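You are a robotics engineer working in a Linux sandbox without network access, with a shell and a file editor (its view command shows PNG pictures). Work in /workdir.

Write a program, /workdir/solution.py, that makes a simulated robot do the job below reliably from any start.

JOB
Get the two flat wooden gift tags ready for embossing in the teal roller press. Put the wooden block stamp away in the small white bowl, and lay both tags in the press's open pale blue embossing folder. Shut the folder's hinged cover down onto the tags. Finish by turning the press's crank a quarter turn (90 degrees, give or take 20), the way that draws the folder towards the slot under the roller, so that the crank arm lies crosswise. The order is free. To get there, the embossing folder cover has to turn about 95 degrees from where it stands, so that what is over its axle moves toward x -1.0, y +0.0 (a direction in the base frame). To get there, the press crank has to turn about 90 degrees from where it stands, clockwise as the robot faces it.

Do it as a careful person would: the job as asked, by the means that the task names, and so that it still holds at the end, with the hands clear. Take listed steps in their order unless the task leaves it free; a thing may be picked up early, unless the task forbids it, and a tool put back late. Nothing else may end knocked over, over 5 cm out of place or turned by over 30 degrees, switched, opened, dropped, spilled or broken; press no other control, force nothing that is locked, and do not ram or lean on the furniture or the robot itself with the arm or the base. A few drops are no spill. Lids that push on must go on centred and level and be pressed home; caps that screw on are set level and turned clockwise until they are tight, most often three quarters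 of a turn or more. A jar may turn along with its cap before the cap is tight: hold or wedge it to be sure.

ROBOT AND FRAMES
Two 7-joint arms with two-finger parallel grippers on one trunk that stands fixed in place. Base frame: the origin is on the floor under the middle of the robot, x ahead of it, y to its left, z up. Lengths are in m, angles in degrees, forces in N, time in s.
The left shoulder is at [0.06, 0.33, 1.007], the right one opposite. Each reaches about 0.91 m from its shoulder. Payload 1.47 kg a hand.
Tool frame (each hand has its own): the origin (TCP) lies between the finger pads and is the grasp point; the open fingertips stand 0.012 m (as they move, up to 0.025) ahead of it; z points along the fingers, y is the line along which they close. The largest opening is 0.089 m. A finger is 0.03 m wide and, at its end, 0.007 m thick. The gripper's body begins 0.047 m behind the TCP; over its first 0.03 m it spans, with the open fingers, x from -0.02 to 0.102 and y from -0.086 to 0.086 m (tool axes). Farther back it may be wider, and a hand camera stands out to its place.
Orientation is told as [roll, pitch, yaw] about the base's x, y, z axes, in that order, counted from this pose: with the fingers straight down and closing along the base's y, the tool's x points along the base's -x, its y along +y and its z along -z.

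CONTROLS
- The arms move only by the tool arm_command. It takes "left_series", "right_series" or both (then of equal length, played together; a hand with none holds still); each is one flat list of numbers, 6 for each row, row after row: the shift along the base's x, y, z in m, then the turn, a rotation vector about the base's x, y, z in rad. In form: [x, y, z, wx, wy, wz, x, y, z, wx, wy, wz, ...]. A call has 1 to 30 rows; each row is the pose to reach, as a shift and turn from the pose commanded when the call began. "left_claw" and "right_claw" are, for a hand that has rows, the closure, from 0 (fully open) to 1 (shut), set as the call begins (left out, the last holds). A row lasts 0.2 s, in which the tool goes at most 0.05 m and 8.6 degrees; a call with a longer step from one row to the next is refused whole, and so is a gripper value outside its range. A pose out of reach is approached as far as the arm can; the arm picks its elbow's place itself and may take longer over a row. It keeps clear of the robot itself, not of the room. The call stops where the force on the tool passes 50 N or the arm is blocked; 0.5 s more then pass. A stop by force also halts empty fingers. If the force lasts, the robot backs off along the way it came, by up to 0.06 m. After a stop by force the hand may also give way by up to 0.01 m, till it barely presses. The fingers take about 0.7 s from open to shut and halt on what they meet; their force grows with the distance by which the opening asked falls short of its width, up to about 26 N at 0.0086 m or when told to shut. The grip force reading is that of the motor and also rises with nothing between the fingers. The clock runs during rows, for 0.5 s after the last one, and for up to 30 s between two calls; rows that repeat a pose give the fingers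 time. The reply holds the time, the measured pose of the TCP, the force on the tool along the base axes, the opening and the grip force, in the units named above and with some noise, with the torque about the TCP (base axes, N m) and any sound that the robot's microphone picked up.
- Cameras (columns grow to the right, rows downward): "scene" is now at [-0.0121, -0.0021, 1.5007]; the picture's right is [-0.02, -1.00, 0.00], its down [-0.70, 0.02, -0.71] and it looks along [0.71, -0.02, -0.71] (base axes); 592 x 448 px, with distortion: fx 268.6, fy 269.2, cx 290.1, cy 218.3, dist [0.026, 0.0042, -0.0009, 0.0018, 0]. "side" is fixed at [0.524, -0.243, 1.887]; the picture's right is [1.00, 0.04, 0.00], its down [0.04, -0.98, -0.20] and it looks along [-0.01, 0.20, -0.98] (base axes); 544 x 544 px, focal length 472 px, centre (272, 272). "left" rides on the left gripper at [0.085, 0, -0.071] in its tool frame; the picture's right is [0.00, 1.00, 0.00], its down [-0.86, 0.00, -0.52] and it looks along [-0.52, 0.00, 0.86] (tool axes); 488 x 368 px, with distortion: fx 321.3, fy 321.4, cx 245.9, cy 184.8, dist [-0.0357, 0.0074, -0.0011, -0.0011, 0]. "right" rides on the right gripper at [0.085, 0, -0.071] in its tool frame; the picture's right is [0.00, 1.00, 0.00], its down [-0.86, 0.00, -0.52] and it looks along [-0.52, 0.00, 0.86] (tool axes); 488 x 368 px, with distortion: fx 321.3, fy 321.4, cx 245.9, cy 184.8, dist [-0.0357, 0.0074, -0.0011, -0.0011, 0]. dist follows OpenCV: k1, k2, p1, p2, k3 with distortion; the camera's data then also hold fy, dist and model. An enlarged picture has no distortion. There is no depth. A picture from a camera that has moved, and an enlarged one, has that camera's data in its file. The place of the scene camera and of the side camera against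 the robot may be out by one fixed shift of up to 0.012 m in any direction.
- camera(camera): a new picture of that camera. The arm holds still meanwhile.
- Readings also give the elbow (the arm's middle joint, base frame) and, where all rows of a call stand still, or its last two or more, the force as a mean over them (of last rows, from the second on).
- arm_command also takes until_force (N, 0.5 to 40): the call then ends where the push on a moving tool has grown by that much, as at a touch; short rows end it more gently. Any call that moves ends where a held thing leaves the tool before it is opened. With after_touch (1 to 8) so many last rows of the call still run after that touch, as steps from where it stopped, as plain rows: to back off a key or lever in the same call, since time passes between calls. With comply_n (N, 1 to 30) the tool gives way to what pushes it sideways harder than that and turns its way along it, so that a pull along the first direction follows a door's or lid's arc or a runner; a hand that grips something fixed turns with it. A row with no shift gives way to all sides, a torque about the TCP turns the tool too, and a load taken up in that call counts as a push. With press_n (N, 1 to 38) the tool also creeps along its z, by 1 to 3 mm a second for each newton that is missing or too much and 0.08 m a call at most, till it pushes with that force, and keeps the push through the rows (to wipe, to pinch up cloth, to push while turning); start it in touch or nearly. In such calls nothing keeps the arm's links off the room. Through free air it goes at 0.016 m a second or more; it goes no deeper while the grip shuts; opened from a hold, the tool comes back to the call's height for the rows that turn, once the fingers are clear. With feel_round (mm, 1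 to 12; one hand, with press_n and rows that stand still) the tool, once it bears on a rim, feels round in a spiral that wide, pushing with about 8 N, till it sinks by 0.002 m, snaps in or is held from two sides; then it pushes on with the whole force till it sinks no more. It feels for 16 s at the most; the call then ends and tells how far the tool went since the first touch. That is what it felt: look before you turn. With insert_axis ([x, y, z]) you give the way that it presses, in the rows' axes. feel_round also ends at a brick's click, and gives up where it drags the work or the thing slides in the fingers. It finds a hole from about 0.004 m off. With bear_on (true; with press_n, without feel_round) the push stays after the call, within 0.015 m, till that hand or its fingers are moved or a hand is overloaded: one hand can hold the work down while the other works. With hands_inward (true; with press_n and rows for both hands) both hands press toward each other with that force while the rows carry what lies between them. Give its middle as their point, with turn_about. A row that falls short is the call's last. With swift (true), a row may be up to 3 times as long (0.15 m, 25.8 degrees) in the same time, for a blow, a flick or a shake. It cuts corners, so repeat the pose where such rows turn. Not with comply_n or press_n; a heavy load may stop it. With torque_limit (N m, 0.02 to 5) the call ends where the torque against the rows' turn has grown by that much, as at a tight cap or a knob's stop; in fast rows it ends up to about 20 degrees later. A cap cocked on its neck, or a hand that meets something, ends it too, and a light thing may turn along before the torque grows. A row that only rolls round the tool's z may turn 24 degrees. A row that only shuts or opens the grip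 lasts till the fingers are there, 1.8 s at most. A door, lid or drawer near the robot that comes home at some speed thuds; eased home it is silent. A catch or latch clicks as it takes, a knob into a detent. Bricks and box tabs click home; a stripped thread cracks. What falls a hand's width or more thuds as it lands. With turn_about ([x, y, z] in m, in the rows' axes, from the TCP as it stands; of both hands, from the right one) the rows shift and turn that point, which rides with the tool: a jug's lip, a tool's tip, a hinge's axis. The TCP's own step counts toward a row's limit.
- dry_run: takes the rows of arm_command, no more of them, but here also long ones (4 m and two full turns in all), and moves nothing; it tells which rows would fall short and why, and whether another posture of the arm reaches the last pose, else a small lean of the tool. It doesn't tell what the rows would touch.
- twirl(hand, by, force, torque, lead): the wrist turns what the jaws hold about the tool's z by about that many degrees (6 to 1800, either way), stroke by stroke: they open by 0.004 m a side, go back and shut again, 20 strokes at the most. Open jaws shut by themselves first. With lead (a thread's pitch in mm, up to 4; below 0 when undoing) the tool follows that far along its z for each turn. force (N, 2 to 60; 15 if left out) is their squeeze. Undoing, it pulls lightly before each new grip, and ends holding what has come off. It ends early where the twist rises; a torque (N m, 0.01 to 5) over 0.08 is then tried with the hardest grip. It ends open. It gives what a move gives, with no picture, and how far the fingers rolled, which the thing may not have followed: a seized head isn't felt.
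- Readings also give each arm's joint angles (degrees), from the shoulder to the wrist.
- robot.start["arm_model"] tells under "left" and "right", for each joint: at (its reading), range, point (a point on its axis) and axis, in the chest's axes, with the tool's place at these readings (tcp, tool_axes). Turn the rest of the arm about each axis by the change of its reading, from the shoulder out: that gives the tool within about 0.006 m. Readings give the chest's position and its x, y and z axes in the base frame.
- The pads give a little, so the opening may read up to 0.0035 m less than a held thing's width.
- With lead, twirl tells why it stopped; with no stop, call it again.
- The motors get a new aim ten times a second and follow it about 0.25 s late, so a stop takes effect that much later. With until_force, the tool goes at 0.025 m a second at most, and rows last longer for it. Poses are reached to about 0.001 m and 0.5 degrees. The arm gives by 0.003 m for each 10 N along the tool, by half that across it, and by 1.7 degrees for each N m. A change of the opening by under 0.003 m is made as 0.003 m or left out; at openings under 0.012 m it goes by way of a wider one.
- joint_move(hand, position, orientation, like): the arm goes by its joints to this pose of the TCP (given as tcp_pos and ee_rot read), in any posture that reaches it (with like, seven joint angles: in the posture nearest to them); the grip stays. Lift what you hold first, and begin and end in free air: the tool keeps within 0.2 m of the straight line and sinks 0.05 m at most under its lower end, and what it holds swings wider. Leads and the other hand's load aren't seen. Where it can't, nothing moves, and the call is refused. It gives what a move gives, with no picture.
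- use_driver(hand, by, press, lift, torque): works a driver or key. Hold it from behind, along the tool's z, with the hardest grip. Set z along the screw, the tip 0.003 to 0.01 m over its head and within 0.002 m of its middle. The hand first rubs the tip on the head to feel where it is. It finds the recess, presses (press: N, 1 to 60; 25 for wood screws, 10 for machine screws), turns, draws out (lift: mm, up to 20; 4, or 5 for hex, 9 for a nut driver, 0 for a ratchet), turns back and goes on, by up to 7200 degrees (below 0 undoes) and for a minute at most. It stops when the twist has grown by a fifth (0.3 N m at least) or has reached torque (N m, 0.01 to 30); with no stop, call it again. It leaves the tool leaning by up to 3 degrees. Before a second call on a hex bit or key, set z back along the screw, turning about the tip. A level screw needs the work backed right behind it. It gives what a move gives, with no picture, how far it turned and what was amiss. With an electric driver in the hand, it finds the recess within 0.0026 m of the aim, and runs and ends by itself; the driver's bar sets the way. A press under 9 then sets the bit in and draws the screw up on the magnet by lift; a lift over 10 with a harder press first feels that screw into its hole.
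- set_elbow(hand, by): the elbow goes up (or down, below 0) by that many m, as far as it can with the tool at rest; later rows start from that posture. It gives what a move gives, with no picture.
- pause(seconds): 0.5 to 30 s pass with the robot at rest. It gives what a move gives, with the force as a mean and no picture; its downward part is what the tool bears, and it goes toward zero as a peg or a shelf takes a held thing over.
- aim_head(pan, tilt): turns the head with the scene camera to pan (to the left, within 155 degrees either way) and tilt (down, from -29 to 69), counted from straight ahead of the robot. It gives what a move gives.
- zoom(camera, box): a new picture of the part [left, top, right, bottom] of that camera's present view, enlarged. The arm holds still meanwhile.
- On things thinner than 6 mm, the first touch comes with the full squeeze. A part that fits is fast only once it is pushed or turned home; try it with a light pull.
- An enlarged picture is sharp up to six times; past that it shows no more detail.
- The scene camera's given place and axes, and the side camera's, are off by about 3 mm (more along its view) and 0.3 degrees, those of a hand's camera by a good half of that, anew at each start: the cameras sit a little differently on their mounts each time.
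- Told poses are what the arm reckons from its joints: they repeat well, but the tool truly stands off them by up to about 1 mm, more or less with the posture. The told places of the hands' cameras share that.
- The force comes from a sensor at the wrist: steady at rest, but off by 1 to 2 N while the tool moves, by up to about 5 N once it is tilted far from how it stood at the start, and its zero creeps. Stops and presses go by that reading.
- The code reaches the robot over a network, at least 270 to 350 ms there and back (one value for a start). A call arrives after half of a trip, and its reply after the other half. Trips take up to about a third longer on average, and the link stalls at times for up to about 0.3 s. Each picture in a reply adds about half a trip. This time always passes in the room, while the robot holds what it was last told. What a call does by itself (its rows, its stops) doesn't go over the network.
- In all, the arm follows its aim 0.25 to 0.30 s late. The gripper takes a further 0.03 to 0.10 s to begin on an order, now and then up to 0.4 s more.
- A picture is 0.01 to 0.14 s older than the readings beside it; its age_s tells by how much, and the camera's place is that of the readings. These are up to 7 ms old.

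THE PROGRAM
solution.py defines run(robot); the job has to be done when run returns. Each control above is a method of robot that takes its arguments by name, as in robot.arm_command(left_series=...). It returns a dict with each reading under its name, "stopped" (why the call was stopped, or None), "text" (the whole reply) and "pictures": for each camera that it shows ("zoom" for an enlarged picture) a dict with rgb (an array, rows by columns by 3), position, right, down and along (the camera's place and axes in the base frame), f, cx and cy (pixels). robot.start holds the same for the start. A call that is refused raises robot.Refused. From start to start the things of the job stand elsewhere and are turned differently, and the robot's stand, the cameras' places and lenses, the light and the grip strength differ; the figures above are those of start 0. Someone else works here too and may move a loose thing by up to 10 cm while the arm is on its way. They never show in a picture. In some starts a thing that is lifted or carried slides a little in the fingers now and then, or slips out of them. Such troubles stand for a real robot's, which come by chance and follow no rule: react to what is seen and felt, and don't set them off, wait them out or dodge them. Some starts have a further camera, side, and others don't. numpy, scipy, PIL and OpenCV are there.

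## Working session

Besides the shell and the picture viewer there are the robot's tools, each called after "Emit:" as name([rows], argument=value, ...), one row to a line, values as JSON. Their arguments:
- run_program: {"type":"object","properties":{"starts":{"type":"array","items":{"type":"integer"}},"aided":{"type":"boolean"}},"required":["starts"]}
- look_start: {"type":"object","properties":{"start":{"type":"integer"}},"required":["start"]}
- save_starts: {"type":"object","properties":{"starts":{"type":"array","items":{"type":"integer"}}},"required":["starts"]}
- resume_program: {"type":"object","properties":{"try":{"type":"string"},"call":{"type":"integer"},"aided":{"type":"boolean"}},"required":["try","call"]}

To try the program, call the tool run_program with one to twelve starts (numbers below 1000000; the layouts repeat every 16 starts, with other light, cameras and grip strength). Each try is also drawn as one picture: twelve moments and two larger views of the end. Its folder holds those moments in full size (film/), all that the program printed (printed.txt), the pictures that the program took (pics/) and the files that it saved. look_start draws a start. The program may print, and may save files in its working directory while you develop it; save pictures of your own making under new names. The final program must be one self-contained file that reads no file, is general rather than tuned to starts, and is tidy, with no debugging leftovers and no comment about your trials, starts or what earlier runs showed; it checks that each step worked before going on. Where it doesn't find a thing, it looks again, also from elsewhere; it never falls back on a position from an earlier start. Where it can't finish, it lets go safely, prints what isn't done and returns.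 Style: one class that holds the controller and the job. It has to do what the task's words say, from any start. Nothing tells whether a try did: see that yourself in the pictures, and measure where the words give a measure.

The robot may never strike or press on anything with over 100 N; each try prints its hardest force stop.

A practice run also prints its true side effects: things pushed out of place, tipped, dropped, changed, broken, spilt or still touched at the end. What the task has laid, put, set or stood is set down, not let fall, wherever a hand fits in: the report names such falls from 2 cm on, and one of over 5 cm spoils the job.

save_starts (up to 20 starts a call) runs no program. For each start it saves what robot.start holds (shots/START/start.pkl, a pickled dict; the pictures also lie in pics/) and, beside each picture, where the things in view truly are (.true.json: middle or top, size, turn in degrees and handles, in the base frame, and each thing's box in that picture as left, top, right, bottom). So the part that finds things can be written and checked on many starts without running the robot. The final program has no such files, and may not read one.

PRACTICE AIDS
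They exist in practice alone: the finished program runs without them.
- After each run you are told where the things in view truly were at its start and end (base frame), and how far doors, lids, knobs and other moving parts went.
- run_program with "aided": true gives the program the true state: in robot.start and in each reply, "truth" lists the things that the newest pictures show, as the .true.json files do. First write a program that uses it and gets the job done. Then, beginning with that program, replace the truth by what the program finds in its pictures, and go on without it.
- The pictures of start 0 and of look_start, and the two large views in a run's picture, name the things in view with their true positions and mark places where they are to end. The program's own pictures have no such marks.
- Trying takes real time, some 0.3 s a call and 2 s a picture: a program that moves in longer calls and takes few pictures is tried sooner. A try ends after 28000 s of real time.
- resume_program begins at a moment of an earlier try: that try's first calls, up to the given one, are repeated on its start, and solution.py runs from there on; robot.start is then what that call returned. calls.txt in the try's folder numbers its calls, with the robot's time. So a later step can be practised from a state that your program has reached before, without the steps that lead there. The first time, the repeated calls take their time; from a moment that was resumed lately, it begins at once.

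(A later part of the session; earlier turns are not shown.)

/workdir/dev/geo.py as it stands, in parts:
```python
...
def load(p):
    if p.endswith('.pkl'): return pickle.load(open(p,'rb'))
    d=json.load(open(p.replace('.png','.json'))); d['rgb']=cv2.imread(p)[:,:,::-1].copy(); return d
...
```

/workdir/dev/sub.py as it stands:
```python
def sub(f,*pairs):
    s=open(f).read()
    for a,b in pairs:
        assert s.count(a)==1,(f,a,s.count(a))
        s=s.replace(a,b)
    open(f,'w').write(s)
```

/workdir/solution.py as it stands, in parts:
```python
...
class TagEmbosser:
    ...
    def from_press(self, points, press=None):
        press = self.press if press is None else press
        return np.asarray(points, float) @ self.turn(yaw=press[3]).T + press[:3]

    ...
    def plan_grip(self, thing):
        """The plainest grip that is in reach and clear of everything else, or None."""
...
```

Emit:
run_program(starts=[0,1,2,8,11,12], aided=true)

```text
start 0: the program ran to its end; ended at 665 s after 329 calls; force stops 0; side effects: bead dish was pushed out of place; thanks stamp was dropped, not set down; bead dish was dropped, not set down; picture: runs/008_start0/film.png
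truly, at the start (base frame, m): wood block stamp middle [0.598, 0.035, 0.819], turned -90.0 degrees; bead dish middle [0.635, -0.44, 0.776], turned 100.0 degrees; plywood gift tag middle [0.474, -0.276, 0.761], turned 121.0 degrees; embossing folder top [0.608, 0.035, 0.806], turned -90.0 degrees; plywood gift tag middle [0.597, -0.171, 0.761], turned 161.0 degrees; embossing folder cover middle [0.68, 0.035, 0.876], turned to 95.0 degrees (shut 0.0, open 99.0); press crank middle [0.484, 0.15, 0.863], turned to 0.0 degrees (shut 0.0, open 360.0); press roller middle [0.61, 0.15, 0.831], turned to 0.0 degrees (shut 0.0, open 360.0); embossing press middle [0.61, 0.15, 0.819], turned -90.0 degrees; press bed middle [0.61, 0.035, 0.8], slid to 0.0 (shut 0.0, open 0.23)
truly, at the end (base frame, m): wood block stamp middle [0.6, 0.098, 0.836], turned -106.0 degrees; bead dish middle [0.608, 0.083, 0.822], turned 160.0 degrees; plywood gift tag middle [0.474, -0.276, 0.761], turned 121.0 degrees; embossing folder top [0.608, 0.035, 0.806], turned -90.0 degrees; plywood gift tag middle [0.603, -0.012, 0.807], turned -180.0 degrees; embossing folder cover middle [0.68, 0.035, 0.876], turned to 95.1 degrees (shut 0.0, open 99.0); press crank middle [0.484, 0.15, 0.863], turned to 0.1 degrees (shut 0.0, open 360.0); silicone mat middle [0.817, -0.434, 0.761], its own corners [[0.724, -0.384, 0.761], [0.767, -0.527, 0.761], [0.91, -0.483, 0.761], [0.866, -0.34, 0.761]], 100% lying open; crinkled foil piece middle [0.833, -0.386, 0.762], its own corners [[0.773, -0.331, 0.76], [0.8, -0.443, 0.764], [0.894, -0.439, 0.764], [0.866, -0.315, 0.761]], 100% lying open; white backing paper middle [0.845, -0.392, 0.763], its own corners [[0.784, -0.33, 0.761], [0.83, -0.422, 0.778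], [0.905, -0.457, 0.767], [0.872, -0.31, 0.761]], 95% lying open; grid paper sheet middle [0.85, -0.398, 0.76], its own corners [[0.71, -0.182, 0.76], [0.71, -0.614, 0.76], [0.99, -0.614, 0.76], [0.99, -0.182, 0.76]], 100% lying open; printed backing paper middle [0.815, -0.498, 0.764], its own corners [[0.768, -0.489, 0.77], [0.769, -0.558, 0.761], [0.863, -0.556, 0.76], [0.862, -0.488, 0.77]], 77% lying open; red and green acetate leaf middle [0.78, -0.567, 0.761], its own corners [[0.755, -0.543, 0.761], [0.756, -0.592, 0.761], [0.807, -0.586, 0.761], [0.811, -0.548, 0.761]], 100% lying open; brush tip cap middle [0.879, -0.577, 0.767], turned -113.0 degrees; amber acetate leaf middle [0.795, -0.612, 0.761], its own corners [[0.771, -0.587, 0.761], [0.77, -0.637, 0.76], [0.816, -0.633, 0.76], [0.82, -0.588, 0.761]], 100% lying open; marker middle [0.924, -0.584, 0.767], turned -85.0 degrees
truly, parts that move: embossing folder cover turns from 0 (shut) to 99 (open) degrees: 95 at the start, 95 to 95.1 on the way, 95.1 at the end; press crank turns from 0 (shut) to 360 (open) degrees: 0 at the start, 0 to 0.1 on the way, 0.1 at the end; press roller turns from 0 (shut) to 360 (open) degrees: 0 at the start, 0 to 0.1 on the way, 0.1 at the end; press bed slides from 0 (shut) to 230 (open) mm: 0 at the start, 0 to 0 on the way, 0 at the end; punch plunger slides from 0 (shut) to 16 (open) mm: -0 at the start, -0 to -0 on the way, -0 at the end; punch lever turns from -9 (shut) to 2 (open) degrees: -9 at the start, -9 to -9 on the way, -9 at the end
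Stopped, as the stamp and the tags could not all be found and placed. Not done: put the stamp in the bowl and the tags in the folder; shut the cover; turn the crank
clock 664.5 pics 146 calls 329

start 1: the program ran to its end; ended at 284 s after 153 calls; force stops 0; side effects: none; picture: runs/008_start1/film.png
truly, at the start (base frame, m): wood block stamp middle [0.698, -0.015, 0.819], turned -90.0 degrees; bead dish middle [0.636, -0.498, 0.776], turned -31.0 degrees; plywood gift tag middle [0.73, -0.19, 0.761], turned 0.0 degrees; embossing folder top [0.708, -0.015, 0.806], turned -90.0 degrees; plywood gift tag middle [0.604, -0.349, 0.761], turned 83.0 degrees; embossing folder cover middle [0.78, -0.015, 0.876], turned to 95.0 degrees (shut 0.0, open 99.0); press crank middle [0.584, 0.1, 0.863], turned to 0.0 degrees (shut 0.0, open 360.0)
truly, at the end (base frame, m): wood block stamp middle [0.638, -0.494, 0.778], turned -91.0 degrees; bead dish middle [0.637, -0.497, 0.776], turned -30.0 degrees; plywood gift tag middle [0.703, 0.021, 0.807], turned -180.0 degrees; embossing folder top [0.708, 0.0, 0.806], turned -90.0 degrees; plywood gift tag middle [0.704, -0.05, 0.807], turned 180.0 degrees; embossing folder cover middle [0.707, 0.0, 0.813], turned to 3.8 degrees (shut 0.0, open 99.0); press crank middle [0.584, 0.068, 0.829], turned to 93.5 degrees (shut 0.0, open 360.0); press roller middle [0.71, 0.1, 0.831], turned to 42.8 degrees (shut 0.0, open 360.0); embossing press middle [0.71, 0.1, 0.819], turned -90.0 degrees; press bed middle [0.71, 0.0, 0.8], slid to 0.0149 (shut 0.0, open 0.23); punch plunger middle [0.859, 0.32, 0.8], slid to -0.0 (shut 0.0, open 0.016); punch lever middle [0.891, 0.32, 0.808], turned to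 -9.0 degrees (shut -9.0, open 2.0); circle punch middle [0.891, 0.32, 0.784], turned -90.0 degrees
truly, parts that move: embossing folder cover turns from 0 (shut) to 99 (open) degrees: 95 at the start, 3.8 to 95.1 on the way, 3.8 at the end; press crank turns from 0 (shut) to 360 (open) degrees: 0 at the start, 0 to 93.5 on the way, 93.5 at the end; press roller turns from 0 (shut) to 360 (open) degrees: 0 at the start, 0 to 42.8 on the way, 42.8 at the end; press bed slides from 0 (shut) to 230 (open) mm: 0 at the start, 0 to 14.9 on the way, 14.9 at the end; punch plunger slides from 0 (shut) to 16 (open) mm: -0 at the start, -0 to -0 on the way, -0 at the end; punch lever turns from -9 (shut) to 2 (open) degrees: -9 at the start, -9 to -9 on the way, -9 at the end
Done: stamp in the bowl, tags under the cover, crank crosswise.
clock 283.9 pics 44 calls 153

start 2: the program ran to its end; ended at 225 s after 116 calls; force stops 0; side effects: bead dish was pushed out of place; picture: runs/008_start2/film.png
truly, at the start (base frame, m): wood block stamp middle [0.698, -0.015, 0.819], turned -90.0 degrees; bead dish middle [0.678, -0.361, 0.776], turned -6.0 degrees; plywood gift tag middle [0.754, -0.22, 0.761], turned 98.0 degrees; embossing folder top [0.708, -0.015, 0.806], turned -90.0 degrees; plywood gift tag middle [0.677, -0.177, 0.761], turned -110.0 degrees; embossing folder cover middle [0.78, -0.015, 0.876], turned to 95.0 degrees (shut 0.0, open 99.0); press crank middle [0.584, 0.1, 0.863], turned to 0.0 degrees (shut 0.0, open 360.0)
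truly, at the end (base frame, m): wood block stamp middle [0.703, -0.42, 0.777], turned -90.0 degrees; bead dish middle [0.702, -0.423, 0.776], turned 7.0 degrees; plywood gift tag middle [0.705, -0.05, 0.807], turned -180.0 degrees; embossing folder top [0.708, -0.001, 0.806], turned -90.0 degrees; plywood gift tag middle [0.705, 0.022, 0.808], turned 1.0 degrees; embossing folder cover middle [0.707, -0.001, 0.813], turned to 4.0 degrees (shut 0.0, open 99.0); press crank middle [0.584, 0.068, 0.83], turned to 91.2 degrees (shut 0.0, open 360.0); press roller middle [0.71, 0.1, 0.831], turned to 41.7 degrees (shut 0.0, open 360.0); embossing press middle [0.71, 0.1, 0.819], turned -90.0 degrees; press bed middle [0.71, -0.001, 0.8], slid to 0.0146 (shut 0.0, open 0.23); punch lever middle [0.891, 0.32, 0.808], turned to -9.0 degrees (shut -9.0, open 2.0); circle punch middle [0.891, 0.32, 0.784], turned -90.0 degrees
truly, parts that move: embossing folder cover turns from 0 (shut) to 99 (open) degrees: 95 at the start, 4 to 95.1 on the way, 4 at the end; press crank turns from 0 (shut) to 360 (open) degrees: 0 at the start, 0 to 91.2 on the way, 91.2 at the end; press roller turns from 0 (shut) to 360 (open) degrees: 0 at the start, 0 to 41.7 on the way, 41.7 at the end; press bed slides from 0 (shut) to 230 (open) mm: 0 at the start, 0 to 14.6 on the way, 14.6 at the end; punch plunger slides from 0 (shut) to 16 (open) mm: -0 at the start, -0 to -0 on the way, -0 at the end; punch lever turns from -9 (shut) to 2 (open) degrees: -9 at the start, -9 to -9 on the way, -9 at the end
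Done: stamp in the bowl, tags under the cover, crank crosswise.
clock 224.6 pics 33 calls 116

start 8: the program ran to its end; ended at 230 s after 115 calls; force stops 0; side effects: none; picture: runs/008_start8/film.png
truly, at the start (base frame, m): wood block stamp middle [0.648, -0.015, 0.819], turned -90.0 degrees; bead dish middle [0.597, -0.489, 0.776], turned -95.0 degrees; plywood gift tag middle [0.63, -0.221, 0.761], turned -83.0 degrees; embossing folder top [0.658, -0.015, 0.806], turned -90.0 degrees; plywood gift tag middle [0.546, -0.208, 0.761], turned -129.0 degrees; embossing folder cover middle [0.73, -0.015, 0.876], turned to 95.0 degrees (shut 0.0, open 99.0); press crank middle [0.534, 0.1, 0.863], turned to 0.0 degrees (shut 0.0, open 360.0)
truly, at the end (base frame, m): wood block stamp middle [0.597, -0.487, 0.777], turned -90.0 degrees; bead dish middle [0.597, -0.489, 0.776], turned -95.0 degrees; plywood gift tag middle [0.655, -0.05, 0.808], turned 0.0 degrees; embossing folder top [0.658, -0.001, 0.806], turned -90.0 degrees; plywood gift tag middle [0.655, 0.022, 0.808], turned 0.0 degrees; embossing folder cover middle [0.657, -0.001, 0.813], turned to 4.0 degrees (shut 0.0, open 99.0); press crank middle [0.534, 0.068, 0.83], turned to 91.1 degrees (shut 0.0, open 360.0); press roller middle [0.66, 0.1, 0.831], turned to 41.7 degrees (shut 0.0, open 360.0); embossing press middle [0.66, 0.1, 0.819], turned -90.0 degrees; press bed middle [0.66, -0.001, 0.8], slid to 0.0145 (shut 0.0, open 0.23); punch plunger middle [0.809, 0.32, 0.8], slid to -0.0 (shut 0.0, open 0.016); punch lever middle [0.841, 0.32, 0.808], turned to -9.0 degrees (shut -9.0, open 2.0); circle punch middle [0.841, 0.32, 0.784], turned -90.0 degrees
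truly, parts that move: embossing folder cover turns from 0 (shut) to 99 (open) degrees: 95 at the start, 4 to 95.1 on the way, 4 at the end; press crank turns from 0 (shut) to 360 (open) degrees: 0 at the start, 0 to 91.1 on the way, 91.1 at the end; press roller turns from 0 (shut) to 360 (open) degrees: 0 at the start, 0 to 41.7 on the way, 41.7 at the end; press bed slides from 0 (shut) to 230 (open) mm: 0 at the start, 0 to 14.5 on the way, 14.5 at the end; punch plunger slides from 0 (shut) to 16 (open) mm: -0 at the start, -0 to -0 on the way, -0 at the end; punch lever turns from -9 (shut) to 2 (open) degrees: -9 at the start, -9 to -9 on the way, -9 at the end
Done: stamp in the bowl, tags under the cover, crank crosswise.
clock 229.7 pics 33 calls 115

start 11: the program ran to its end; ended at 254 s after 133 calls; force stops 0; side effects: none; picture: runs/008_start11/film.png
truly, at the start (base frame, m): wood block stamp middle [0.648, -0.015, 0.819], turned -90.0 degrees; bead dish middle [0.6, -0.456, 0.776], turned -96.0 degrees; plywood gift tag middle [0.68, -0.19, 0.761], turned 0.0 degrees; embossing folder top [0.658, -0.015, 0.806], turned -90.0 degrees; plywood gift tag middle [0.573, -0.167, 0.761], turned 161.0 degrees; embossing folder cover middle [0.73, -0.015, 0.876], turned to 95.0 degrees (shut 0.0, open 99.0); press crank middle [0.534, 0.1, 0.863], turned to 0.0 degrees (shut 0.0, open 360.0)
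truly, at the end (base frame, m): wood block stamp middle [0.603, -0.456, 0.777], turned -90.0 degrees; bead dish middle [0.6, -0.456, 0.776], turned -96.0 degrees; plywood gift tag middle [0.656, -0.053, 0.807], turned -179.0 degrees; embossing folder top [0.658, 0.0, 0.806], turned -90.0 degrees; plywood gift tag middle [0.654, 0.017, 0.807], turned 180.0 degrees; embossing folder cover middle [0.657, 0.0, 0.813], turned to 3.9 degrees (shut 0.0, open 99.0); press crank middle [0.534, 0.068, 0.829], turned to 92.9 degrees (shut 0.0, open 360.0); press roller middle [0.66, 0.1, 0.831], turned to 42.5 degrees (shut 0.0, open 360.0); embossing press middle [0.66, 0.1, 0.819], turned -90.0 degrees; press bed middle [0.66, 0.0, 0.8], slid to 0.0148 (shut 0.0, open 0.23); punch plunger middle [0.809, 0.32, 0.8], slid to -0.0 (shut 0.0, open 0.016); punch lever middle [0.841, 0.32, 0.808], turned to -9.0 degrees (shut -9.0, open 2.0); circle punch middle [0.841, 0.32, 0.784], turned -90.0 degrees
truly, parts that move: embossing folder cover turns from 0 (shut) to 99 (open) degrees: 95 at the start, 3.9 to 95.1 on the way, 3.9 at the end; press crank turns from 0 (shut) to 360 (open) degrees: 0 at the start, 0 to 92.9 on the way, 92.9 at the end; press roller turns from 0 (shut) to 360 (open) degrees: 0 at the start, 0 to 42.5 on the way, 42.5 at the end; press bed slides from 0 (shut) to 230 (open) mm: 0 at the start, 0 to 14.8 on the way, 14.8 at the end; punch plunger slides from 0 (shut) to 16 (open) mm: -0 at the start, -0 to -0 on the way, -0 at the end; punch lever turns from -9 (shut) to 2 (open) degrees: -9 at the start, -9 to -9 on the way, -9 at the end
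Done: stamp in the bowl, tags under the cover, crank crosswise.
clock 253.3 pics 38 calls 133

start 12: the program ran to its end; ended at 213 s after 113 calls; force stops 0; side effects: none; picture: runs/008_start12/film.png
truly, at the start (base frame, m): wood block stamp middle [0.598, 0.035, 0.819], turned -90.0 degrees; bead dish middle [0.64, -0.376, 0.776], turned 120.0 degrees; plywood gift tag middle [0.643, -0.155, 0.761], turned -140.0 degrees; embossing folder top [0.608, 0.035, 0.806], turned -90.0 degrees; plywood gift tag middle [0.483, -0.207, 0.761], turned 95.0 degrees; embossing folder cover middle [0.68, 0.035, 0.876], turned to 95.0 degrees (shut 0.0, open 99.0); press crank middle [0.484, 0.15, 0.863], turned to 0.0 degrees (shut 0.0, open 360.0)
truly, at the end (base frame, m): wood block stamp middle [0.641, -0.376, 0.777], turned -90.0 degrees; bead dish middle [0.64, -0.376, 0.776], turned 120.0 degrees; plywood gift tag middle [0.603, 0.073, 0.808], turned 0.0 degrees; embossing folder top [0.608, 0.049, 0.806], turned -90.0 degrees; plywood gift tag middle [0.603, 0.002, 0.807], turned -180.0 degrees; embossing folder cover middle [0.607, 0.049, 0.813], turned to 3.7 degrees (shut 0.0, open 99.0); press crank middle [0.484, 0.118, 0.832], turned to 88.5 degrees (shut 0.0, open 360.0); press roller middle [0.61, 0.15, 0.831], turned to 40.5 degrees (shut 0.0, open 360.0); embossing press middle [0.61, 0.15, 0.819], turned -90.0 degrees; press bed middle [0.61, 0.049, 0.8], slid to 0.0141 (shut 0.0, open 0.23); punch lever middle [0.791, 0.37, 0.808], turned to -9.0 degrees (shut -9.0, open 2.0); circle punch middle [0.791, 0.37, 0.784], turned -90.0 degrees
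truly, parts that move: embossing folder cover turns from 0 (shut) to 99 (open) degrees: 95 at the start, 3.6 to 95.1 on the way, 3.7 at the end; press crank turns from 0 (shut) to 360 (open) degrees: 0 at the start, 0 to 88.5 on the way, 88.5 at the end; press roller turns from 0 (shut) to 360 (open) degrees: 0 at the start, 0 to 40.5 on the way, 40.5 at the end; press bed slides from 0 (shut) to 230 (open) mm: 0 at the start, 0 to 14.1 on the way, 14.1 at the end; punch plunger slides from 0 (shut) to 16 (open) mm: -0 at the start, -0 to -0 on the way, -0 at the end; punch lever turns from -9 (shut) to 2 (open) degrees: -9 at the start, -9 to -9 on the way, -9 at the end
Done: stamp in the bowl, tags under the cover, crank crosswise.
clock 212.6 pics 32 calls 113
```

```bash
cd /workdir; python3 dev/brief.py runs/008*
```

```text
008_start0 S6:s.00t.99t.00 fa8=None pickSFAIL S12:s.00t.99t.99 pickS !#462, -12.4] F [-0.2, 0.0, 0.1] op 0.0887 J [44, 33, -16, 68, 9, 79, -138]  heard: thud, thud S25:t.00t.00s.72 fa26=None pickSFAIL S36:t.00t.00FAIL S46:t.00t.00s.72 fa47=None pickSFAIL S57:t.00t.00s.73 fa58=None pickSFAIL S68:t.00t.00s.69 fa69=None pickSFAIL S79:t.00t.99s.72 fa80=None pickSFAIL S90:t.00t.00s.68 fa91=None pickSFAIL S101:t.00t.00s.69 fa102=None pickSFAIL S112:t.00t.00s.69 pickT S125:t.00t.00FAIL S135:t.00t.00FAIL S145:t.00t.99s.68 fa146=None pickSFAIL
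008_start1 S5:s.00t.00t.00 pickS S12:t.00t.00s.00 pickT SLIP@#47 carryFAIL S18:t.00t.00s.00 pickT S25:t.00t.00s.00 pickT SLIP@#93 carryFAIL S31:t.00t.00s.00 pickT S38:t.00t.00s.00 co98.0 reset co6.00 cr0.00 !#151 far as the arm can: row 3 (row 3: the arm is stretched; short by 0.014 m and 0.0 degrees) cr89.0
008_start11 S5:s.00t.00t.00 pickS S12:t.00t.00s.00 pickT S19:t.00t.00s.00 pickT SLIP@#73 carryFAIL S25:t.00t.00s.00 pickT S32:t.00t.00s.00 co95.0 reset co5.00 cr0.00 !#131 far as the arm can: row 6 (row 6: the arm is stretched; short by 0.005 m and 0.0 degrees) cr92.0
008_start12 S5:s.00t.00t.00 pickS S12:t.00s.00t.00 pickT S19:t.00t.00s.00 pickT S26:t.00t.00s.00 co91.0 reset co3.00 cr-1.0 cr82.0
008_start2 S5:t.00s.00t.00 pickS S13:t.00s.00t.00 pickT S20:t.00s.00t.00 pickT S27:t.00t.00s.00 co95.0 reset co4.00 cr-1.0 !#114 far as the arm can: row 2 (row 2: the arm is stretched; short by 0.004 m and 0.0 degrees) cr86.0
008_start8 S6:s.00t.00t.00 fa7=0.0056 pickS S13:t.00t.00s.00 fa14=0.0066 pickT S20:t.00t.00s.00 pickT S27:t.00t.00s.00 co93.0 reset co4.00 cr0.00 !#113 far as the arm can: row 6 (row 6: the arm is stretched; short by 0.012 m and 0.0 degrees) cr85.0
```

```bash
cd /workdir; sed -n '14,75p' runs/008_start0/log.txt | sed 's/plyw.*cover/cover/' | cut -c1-230
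```

```text
    #11 21.3 r n7 [0.5847, -0.3942, 1.0075] [0.1, 15.0, -50.6] F [-0.1, -0.1, 0.3] op 0.0887 J [18, 24, -38, 82, 22, 91, -150] 
  #12 pic 6 right wood[0.598, 0.035, 0.819] y-90.0 t0 bead[0.635, -0.44, 0.776] y100.0 t0 cover=95.0 crank=0.0
see_bowl [0.634, -0.4379, 0.7948] 0.82
survey [] -> True bowl=[0.634, -0.4379, 0.7948] things=[<stamp [0.5967 0.0345 0.8248] y90 q1.00 h0.019>, <tag [ 0.5967 -0.1718  0.7633] y161 q0.99 h0.003>, <tag [ 0.4746 -0.2761  0.7633] y122 q1.00 h0.003>] cpu2.2
free_slot [] -> None cpu0.0
    #13 26.0 r n13 [0.5963, 0.0349, 0.9222] [-0.2, 0.0, -90.3] F [0.1, 0.0, 0.1] op 0.0887 J [54, 42, -32, 68, 22, 74, -66] 
    #14 27.9 r n3 [0.5964, 0.0349, 0.9224] [-0.2, 0.0, -90.3] F [-0.1, 0.0, 0.2] op 0.0472 J [54, 42, -32, 68, 22, 74, -66] 
    #15 29.3 r n3 [0.597, 0.0349, 0.9232] [0.3, 0.0, -90.3] F [0.2, 0.3, 0.0] op 0.0472 J [54, 42, -32, 69, 22, 73, -66] 
  #16 pic 7 right wood[0.598, 0.035, 0.819] y-90.0 t0 bead[0.635, -0.44, 0.776] y100.0 t0 cover=95.0 crank=0.0
find_again [<stamp [0.597  0.0363 0.8248] y90 q1.00 h0.019>] -> 0.0019 cpu0.0
    #17 31.6 r n4 [0.5974, 0.0359, 0.8734] [-0.1, 0.1, -89.8] F [-0.1, 0.0, 0.0] op 0.0472 J [55, 45, -32, 73, 24, 68, -68] 
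  #18 pic 8 right wood[0.621, -0.009, 0.819] y-96.0 t0 bead[0.635, -0.44, 0.776] y100.0 t0 cover=95.0 crank=-0.0
find_again [<stamp [0.597  0.0363 0.8248] y90 q1.00 h0.019>] -> None cpu0.6
approach [<stamp [0.597  0.0363 0.8248] y90 q1.00 h0.019>] -> None cpu0.6
pick_up [<stamp [0.597  0.0363 0.8248] y90 q1.00 h0.019>] -> False held=None cpu0.6
  #19 pic 9 left wood[0.621, -0.009, 0.819] y-96.0 t0 bead[0.635, -0.44, 0.776] y100.0 t0 cover=95.0 crank=-0.0
check_press [] -> None cpu0.0
    #20 36.6 r n13 [0.5816, 0.0235, 0.9862] [0.0, 0.0, -12.3] F [0.1, -0.4, 0.1] op 0.0472 J [47, 34, -20, 68, 11, 79, -139] 
    #21 38.5 r n3 [0.5815, 0.0236, 0.9857] [-0.1, 0.0, -12.3] F [-0.1, -0.3, 0.0] op 0.0887 J [47, 34, -20, 68, 11, 79, -139] 
  #22 pic 10 right wood[0.621, -0.009, 0.819] y-96.0 t0 bead[0.635, -0.44, 0.776] y100.0 t0 cover=95.0 crank=-0.0
    #23 42.4 r n8 [0.5678, -0.1989, 1.0076] [0.3, 15.0, -29.2] F [0.0, 0.0, -0.3] op 0.0887 J [31, 21, -26, 83, 17, 89, -147] 
  #24 pic 11 right wood[0.621, -0.009, 0.819] y-96.0 t0 bead[0.635, -0.44, 0.776] y100.0 t0 cover=95.0 crank=-0.0
see_bowl [0.6483, -0.013, 0.7948] 0.57
    #25 45.9 r n7 [0.5847, -0.3938, 1.0072] [0.0, 15.0, -50.8] F [0.1, 0.1, 0.1] op 0.0887 J [16, 23, -35, 82, 21, 91, -149] 
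  #26 pic 12 right wood[0.621, -0.009, 0.819] y-96.0 t0 bead[0.635, -0.44, 0.776] y100.0 t0 cover=95.0 crank=-0.0
see_bowl [0.6336, -0.4384, 0.7948] 0.82
survey [] -> True bowl=[0.6336, -0.4384, 0.7948] things=[<stamp [ 0.6191 -0.0083  0.8248] y84 q1.00 h0.019>, <tag [ 0.5968 -0.172   0.7633] y161 q0.99 h0.003>, <tag [ 0.4748 -0.2763  0.7633] y121 q0.99 h0.003>] cpu2.2
free_slot [] -> [-0.008, -0.089, 0.046] cpu0.0
    #27 50.5 r n12 [0.6177, -0.0077, 0.9194] [-0.4, -4.2, -5.8] F [0.2, 0.2, -0.1] op 0.0887 J [46, 36, -22, 77, 11, 65, -149] 
    #28 52.1 r n3 [0.618, -0.0078, 0.9198] [-0.3, -4.3, -5.8] F [0.0, 0.1, 0.0] op 0.068 J [46, 36, -22, 77, 11, 65, -149] 
    #29 53.6 r n3 [0.6181, -0.0087, 0.9197] [0.2, -3.7, -5.9] F [0.3, 0.2, 0.0] op 0.068 J [46, 36, -21, 77, 11, 65, -150] 
  #30 pic 13 right wood[0.621, -0.009, 0.819] y-96.0 t0 bead[0.635, -0.44, 0.776] y100.0 t0 cover=95.0 crank=-0.0
find_again [<stamp [ 0.6194 -0.0096  0.8248] y84 q1.00 h0.019>] -> 0.0014 cpu0.0
    #31 55.8 r n4 [0.6171, -0.0094, 0.871] [-0.2, -3.9, -5.8] F [-0.1, -0.2, -0.2] op 0.068 J [45, 38, -20, 82, 11, 58, -150] 
  #32 pic 14 right wood[0.621, -0.009, 0.819] y-96.0 t0 bead[0.635, -0.44, 0.776] y100.0 t0 cover=95.0 crank=-0.0
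find_again [<stamp [ 0.618  -0.0097  0.8248] y84 q0.92 h0.019>] -> 0.0015 cpu0.0
approach [<stamp [ 0.618  -0.0097  0.8248] y84 q0.92 h0.019>] -> {'pose': '[0.6166, -0.0095, 0.8398, 0.0, -4.0, -5.9173]', 'opening': '0.0680', 'width': '0.0520'} cpu0.1
    #33 57.6 r n1 [0.6168, -0.0087, 0.8572] [0.0, -4.1, -5.8] F [0.5, 0.1, -0.2] op 0.068 J [45, 38, -20, 83, 12, 56, -150] 
    #34 59.3 r n4 [0.6172, -0.0106, 0.8406] [0.0, -4.1, -5.9] F [0.0, -0.3, 0.3] op 0.068 J [45, 39, -19, 84, 12, 54, -150] 
    #35 60.9 r n3 [0.6168, -0.0105, 0.8409] [0.0, -4.2, -5.9] F [0.4, 0.3, 0.0] op 0.054 J [45, 39, -19, 84, 12, 54, -150] 
pick_up [<stamp [ 0.618  -0.0097  0.8248] y84 q0.92 h0.019>] -> True held=<held c[0.0001 0.     0.0162] w0.0540> cpu0.1
    #36 63.6 r n8 [0.6164, -0.0103, 0.8853] [0.0, -4.2, -5.9] F [0.0, 0.3, -0.5] op 0.054 J [44, 36, -19, 82, 10, 59, -149] 
    #37 68.8 r n22 [0.6595, -0.2786, 0.8091] [-0.1, -4.1, -40.7] F [0.4, 0.1, 0.3] op 0.054 J [30, 37, -29, 97, 19, 47, -145] 
    #38 72.1 r n12 [0.6561, -0.457, 0.8417] [-0.1, -4.1, -40.6] F [0.2, 0.1, -0.1] op 0.054 J [13, 35, -30, 94, 19, 51, -162] 
carry [[0.6555, -0.4573, 0.8279, 0.0, -4.2, -40.7048]] -> True cpu0.2
  #39 pic 15 right wood[0.658, -0.46, 0.82] y-131.0 t0 bead[0.635, -0.44, 0.776] y100.0 t0 cover=95.1 crank=-0.0
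check_load [view] -> None held=<held c[0.0032 0.     0.0162] w0.0540> cpu0.0
see_bowl [0.6381, -0.443, 0.7948] 0.80
    #40 74.0 r n2 [0.6392, -0.4452, 0.8414] [0.2, -4.5, -40.7] F [0.0, 0.1, -0.3] op 0.054 J [17, 32, -32, 100, 19, 48, -162] 
    #41 78.1 r n17 [0.6403, -0.4445, 0.802] [-0.2, -4.1, -40.8] F [-0.7, 0.3, 0.5] op 0.054 J [15, 36, -29, 101, 21, 44, -163] STOP
    #42 79.7 r n3 [0.6404, -0.4446, 0.8016] [-0.2, -4.1, -40.8] F [-0.1, -0.1, -0.9] op 0.0648 J [15, 36, -29, 101, 21, 44, -163] 
    #43 81.4 r n4 [0.6402, -0.4442, 0.8317] [-0.1, -4.1, -40.8] F [-0.2, -0.3, -1.2] op 0.0648 J [15, 33, -30, 100, 19, 48, -161] 
set_down [[0.6396, -0.4443, 0.8008, 0.0, -4.2, -40.7048], 0.0120] -> True cpu0.0
  #44 pic 16 left wood[0.641, -0.446, 0.812] y-131.0 t7 bead[0.636, -0.441, 0.808] y100.0 t2 cover=95.1 crank=-0.0
check_press [] -> None cpu0.0
    #45 85.9 r n15 [0.5815, 0.0246, 0.9851] [0.0, 0.2, -12.4] F [0.0, -0.1, -1.4] op 0.0652 J [44, 33, -16, 68, 9, 79, -138] 
    #46 90.6 r n3 [0.5816, 0.0243, 0.9851] [0.1, 0.2, -12.4] F [-0.2, 0.0, 0.1] op 0.0887 J [44, 33, -16, 68, 9, 79, -138]  heard: thud, thud
  #47 pic 17 right wood[0.6, 0.098, 0.836] y-106.0 t39 bead[0.608, 0.083, 0.822] y160.0 t0 cover=95.1 crank=0.1
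see_bowl [0.6195, 0.0878, 0.7948] 0.80
    #48 94.2 r n8 [0.5669, -0.2, 1.0086] [0.2, 15.1, -29.2] F [0.1, -0.2, 0.1] op 0.0887 J [28, 20, -23, 84, 16, 89, -147] 
  #49 pic 18 right wood[0.6, 0.098, 0.836] y-106.0 t39 bead[0.608, 0.083, 0.822] y160.0 t0 cover=95.1 crank=0.1
    #50 97.8 r n7 [0.5846, -0.3936, 1.0071] [-0.2, 15.1, -50.4] F [-0.3, -0.2, 0.1] op 0.0887 J [14, 23, -33, 82, 20, 91, -149] 
```

```bash
cd /workdir; sed -n '10,48p' runs/008_start2/log.txt | sed 's/plyw.*cover/cover/' | cut -c1-230
```

```text
  #8 pic 4 right wood[0.698, -0.015, 0.819] y-90.0 t0 bead[0.678, -0.361, 0.776] y-6.0 t0 cover=95.0 crank=0.0
    #9 18.9 r n8 [0.6425, -0.2324, 1.0067] [0.2, 8.1, -36.3] F [-0.2, 0.4, 0.0] op 0.0889 J [30, 33, -36, 69, 23, 89, -147] 
  #10 pic 5 right wood[0.698, -0.015, 0.819] y-90.0 t0 bead[0.678, -0.361, 0.776] y-6.0 t0 cover=95.0 crank=0.0
see_bowl [0.6765, -0.3618, 0.7929] 0.76
survey [] -> True bowl=[0.6765, -0.3618, 0.7929] things=[<tag [ 0.6757 -0.1786  0.7614] y250 q1.00 h0.003>, <stamp [ 0.6943 -0.0161  0.8229] y90 q1.00 h0.019>, <tag [ 0.7528 -0.2217  0.7614] y97 q1.00 h0.003>] cpu1.6
free_slot [] -> None cpu0.0
    #11 23.3 r n10 [0.6909, -0.0178, 0.9209] [-0.1, 3.9, -89.8] F [-0.1, 0.0, -0.1] op 0.0889 J [37, 59, -35, 39, 33, 86, -74] 
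    #12 25.2 r n3 [0.6909, -0.018, 0.9214] [-0.1, 3.9, -89.8] F [-0.1, 0.1, 0.1] op 0.0476 J [37, 59, -35, 39, 33, 85, -74] 
    #13 26.8 r n3 [0.6914, -0.0174, 0.9222] [0.4, 4.0, -90.3] F [-0.3, 0.3, 0.2] op 0.0476 J [38, 58, -35, 40, 33, 84, -74] 
  #14 pic 6 right wood[0.698, -0.015, 0.819] y-90.0 t0 bead[0.678, -0.361, 0.776] y-6.0 t0 cover=95.0 crank=0.0
find_again [<stamp [ 0.6977 -0.0139  0.8229] y90 q1.00 h0.019>] -> 0.0043 cpu0.0
    #15 29.1 r n4 [0.6975, -0.0175, 0.8733] [-0.4, 8.1, -90.3] F [0.0, 0.0, 0.0] op 0.0476 J [38, 58, -33, 49, 36, 76, -78] 
  #16 pic 7 right wood[0.698, -0.015, 0.819] y-90.0 t0 bead[0.678, -0.361, 0.776] y-6.0 t0 cover=95.0 crank=0.0
find_again [<stamp [ 0.6979 -0.0141  0.8229] y90 q1.00 h0.019>] -> 0.0004 cpu0.0
approach [<stamp [ 0.6979 -0.0141  0.8229] y90 q1.00 h0.019>] -> {'pose': '[0.6979, -0.0173, 0.8428, 0.0, 8.0, -90.2321]', 'opening': '0.0470', 'width': '0.0310'} cpu0.1
    #17 30.9 r n1 [0.6978, -0.0168, 0.8615] [0.3, 8.2, -90.3] F [0.0, 0.2, -0.2] op 0.0476 J [39, 58, -32, 52, 36, 73, -79] 
    #18 32.7 r n4 [0.6982, -0.0178, 0.8426] [0.1, 7.6, -90.2] F [-0.1, -0.1, 0.2] op 0.0476 J [40, 60, -35, 52, 39, 73, -80] 
    #19 34.5 r n3 [0.698, -0.0176, 0.8428] [0.1, 7.6, -90.2] F [-0.2, 0.0, 0.4] op 0.0318 J [40, 60, -35, 52, 39, 73, -80] 
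pick_up [<stamp [ 0.6979 -0.0141  0.8229] y90 q1.00 h0.019>] -> True held=<held c[0.0009 0.     0.0202] w0.0318> cpu0.1
    #20 36.2 r n3 [0.6975, -0.0174, 0.8569] [0.1, 7.6, -90.2] F [0.0, 0.2, -0.3] op 0.0318 J [39, 59, -35, 51, 38, 74, -79] 
    #21 41.6 r n22 [0.6475, -0.2946, 0.8436] [-0.3, 7.7, -90.3] F [0.1, 0.3, -0.3] op 0.0318 J [34, 38, -42, 94, 37, 61, -111] 
    #22 44.0 r n7 [0.6762, -0.3952, 0.8428] [0.1, 7.7, -90.1] F [0.1, 0.2, 0.1] op 0.0318 J [21, 44, -41, 84, 39, 66, -119] 
carry [[0.6764, -0.3953, 0.8298, 0.0, 7.6, -90.2]] -> True cpu0.2
  #23 pic 8 right wood[0.676, -0.393, 0.809] y-90.0 t8 bead[0.703, -0.424, 0.776] y3.0 t0 cover=95.1 crank=0.0
check_load [view] -> None held=<held c[0.0009 0.     0.0202] w0.0318> cpu0.0
see_bowl [0.7021, -0.4252, 0.7929] 0.70
    #24 45.9 r n1 [0.6766, -0.3957, 0.8441] [0.2, 7.7, -90.2] F [0.1, 0.1, -0.2] op 0.0318 J [21, 44, -41, 83, 39, 66, -119] 
    #25 48.1 r n6 [0.702, -0.4588, 0.8437] [-0.2, 7.7, -90.2] F [0.1, 0.1, -0.1] op 0.0318 J [10, 52, -40, 68, 40, 73, -121] 
carry [[0.702, -0.4588, 0.8298, 0.0, 7.6, -90.1]] -> True cpu0.1
  #26 pic 9 right wood[0.701, -0.456, 0.809] y-90.0 t8 bead[0.702, -0.423, 0.776] y7.0 t0 cover=95.1 crank=0.0
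check_load [view] -> None held=<held c[0.0009 0.     0.0202] w0.0318> cpu0.0
see_bowl [0.7025, -0.4215, 0.7929] 0.77
    #27 50.0 r n2 [0.7022, -0.4257, 0.845] [0.0, 7.5, -90.0] F [0.1, -0.3, -0.2] op 0.0318 J [14, 50, -39, 72, 39, 71, -119] 
    #28 53.3 r n18 [0.703, -0.4246, 0.8153] [0.0, 7.5, -90.0] F [0.5, -0.2, 0.7] op 0.0318 J [13, 52, -38, 73, 40, 68, -120] STOP
    #29 55.0 r n3 [0.7029, -0.4245, 0.8154] [0.0, 7.6, -90.0] F [0.1, 0.0, 0.4] op 0.0441 J [13, 52, -38, 73, 40, 68, -120] 
    #30 56.8 r n4 [0.7023, -0.4249, 0.8454] [0.0, 7.5, -90.0] F [0.1, 0.0, 0.1] op 0.0441 J [13, 50, -38, 72, 38, 71, -119] 
set_down [[0.7025, -0.4251, 0.8008, 0.0, 7.6, -90.1], 0.0120] -> True cpu0.0
  #31 pic 10 left wood[0.703, -0.42, 0.777] y-90.0 t0 bead[0.702, -0.423, 0.776] y7.0 t0 cover=95.1 crank=0.0
check_press [] -> None cpu0.0
```

```bash
cd /workdir
for s in 1 11; do grep -B3 -A2 "left the tool" runs/008_start$s/log.txt | grep -E "^ +#" | sed 's/wood.*t0 plyw\(.*plyw\)/plyw\1/' | cut -c1-170; done
cat > dev/t_grip.py <<'EOF'
import pickle,sys
src=open('solution.py').read().split('# ======== dev hooks')[0]; exec(src)
st=pickle.load(open('shots/0/start.pkl','rb'))
e=TagEmbosser(SimpleNamespace(start=st))
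for px,py in ((.61,.15),(.66,.2),(.71,.1)):
  e.press=np.array([px,py,.76,0]); e.bowl=np.array([px,py-.6,.793])
  for yaw in (90,110,70):
    print(px,py,yaw)
    for x in (.04,.025,.01,-.01,-.03,-.05):
        row=''
        for y in np.arange(-.075,.07,.01):
            t=SimpleNamespace(kind='stamp',size=np.array([.052,.031,.019]),at=e.from_press([x,y-.115,.063]),yaw=yaw,floor=.806); e.things=[t]
            g=e.plan_grip(t); row+='.' if g is None else ('w' if g.width<.04 else 'L')
        print('   %+.3f'%x,row)
    if px>.62: break
EOF
python3 dev/t_grip.py
```

```text
    #46 85.6 r n3 [0.7302, -0.1909, 0.7956] [-0.2, 0.1, -180.0] F [0.2, -0.2, -0.1] op 0.0559 J [35, 63, -45, 61, 43, 70, -6] 
    #47 89.7 r n22 [0.7213, -0.1862, 0.8759] [0.0, 0.2, -101.8] F [-0.2, -0.1, 0.4] op 0.0 J [32, 53, -37, 61, 30, 74, -79] STOP heard: thud stopped in row 14 (right hand
  #48 pic 15 left plyw[0.721, -0.187, 0.761] y69.0 t0 plyw[0.604, -0.349, 0.761] y83.0 t0 cover=95.1 crank=-0.0
    #92 167.0 r n3 [0.6046, -0.3501, 0.7953] [0.0, 0.0, -97.3] F [0.2, -0.1, 0.1] op 0.0559 J [32, 33, -38, 109, 28, 46, -103] 
    #93 168.3 r n22 [0.6169, -0.3187, 0.7961] [0.0, -0.1, -80.1] F [0.1, -0.3, 0.0] op 0.0 J [30, 34, -33, 106, 24, 46, -115] STOP stopped in row 3 (right hand): the held
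  #94 pic 28 left plyw[0.703, 0.006, 0.807] y-180.0 t0 plyw[0.606, -0.342, 0.761] y91.0 t0 cover=95.1 crank=0.0
    #71 129.9 r n3 [0.679, -0.1916, 0.7962] [0.0, 0.1, -179.9] F [0.1, 0.0, -0.1] op 0.0562 J [47, 56, -50, 81, 45, 64, -11] 
    #72 135.2 r n22 [0.6677, -0.1864, 0.7965] [-0.1, 0.0, -56.4] F [0.0, 0.1, 0.1] op 0.0562 J [37, 45, -32, 86, 27, 55, -125] 
    #73 137.0 r n16 [0.6641, -0.1838, 0.7965] [0.1, 0.1, -26.9] F [0.0, 0.0, 0.0] op 0.0 J [33, 43, -25, 87, 21, 53, -152] STOP stopped in row 5 (right hand): the held th
  #74 pic 22 left plyw[0.666, -0.181, 0.761] y137.0 t0 plyw[0.654, 0.003, 0.807] y180.0 t0 cover=95.1 crank=-0.0
0.61 0.15 90
   +0.040 LLLLLLLLLLL....
   +0.025 LLLLLLLLLLL....
   +0.010 LLLLLLLLLLL....
   -0.010 wwwwwwwwwwwwwww
   -0.030 wwwwwwwwwwwwwww
   -0.050 wwwwwwwwwwwwwww
0.61 0.15 110
   +0.040 LLLL...........
   +0.025 LLL............
   +0.010 wwwwwwww.......
   -0.010 wwwwwwwwwwwwwww
   -0.030 wwwwwwwwwwwwwww
   -0.050 wwwwwwwwwwwwwww
0.61 0.15 70
   +0.040 LLLLLLLLL......
   +0.025 LLLLLLLLLLL....
   +0.010 wLLLLLLLLLLwwww
   -0.010 wwwwwwwwwwwwwww
   -0.030 wwwwwwwwwwwwwww
   -0.050 wwwwwwwwwwwwww.
0.66 0.2 90
   +0.040 LLLLLLLLLLL....
   +0.025 LLLLLLLLLLL....
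   +0.010 LLLLLLLLLLL....
   -0.010 wwwwwwwwwwwwwww
   -0.030 wwwwwwwwwwwwwww
   -0.050 wwwwwwwwwwwwwww
0.71 0.1 90
   +0.040 LLLLLLLLLLL....
   +0.025 LLLLLLLLLLL....
   +0.010 wLLLLLLLLLL....
   -0.010 wwwwwwwwwwwwwww
   -0.030 wwwwwwwwwwwwwww
   -0.050 wwwwwwwwwwwwwww
```

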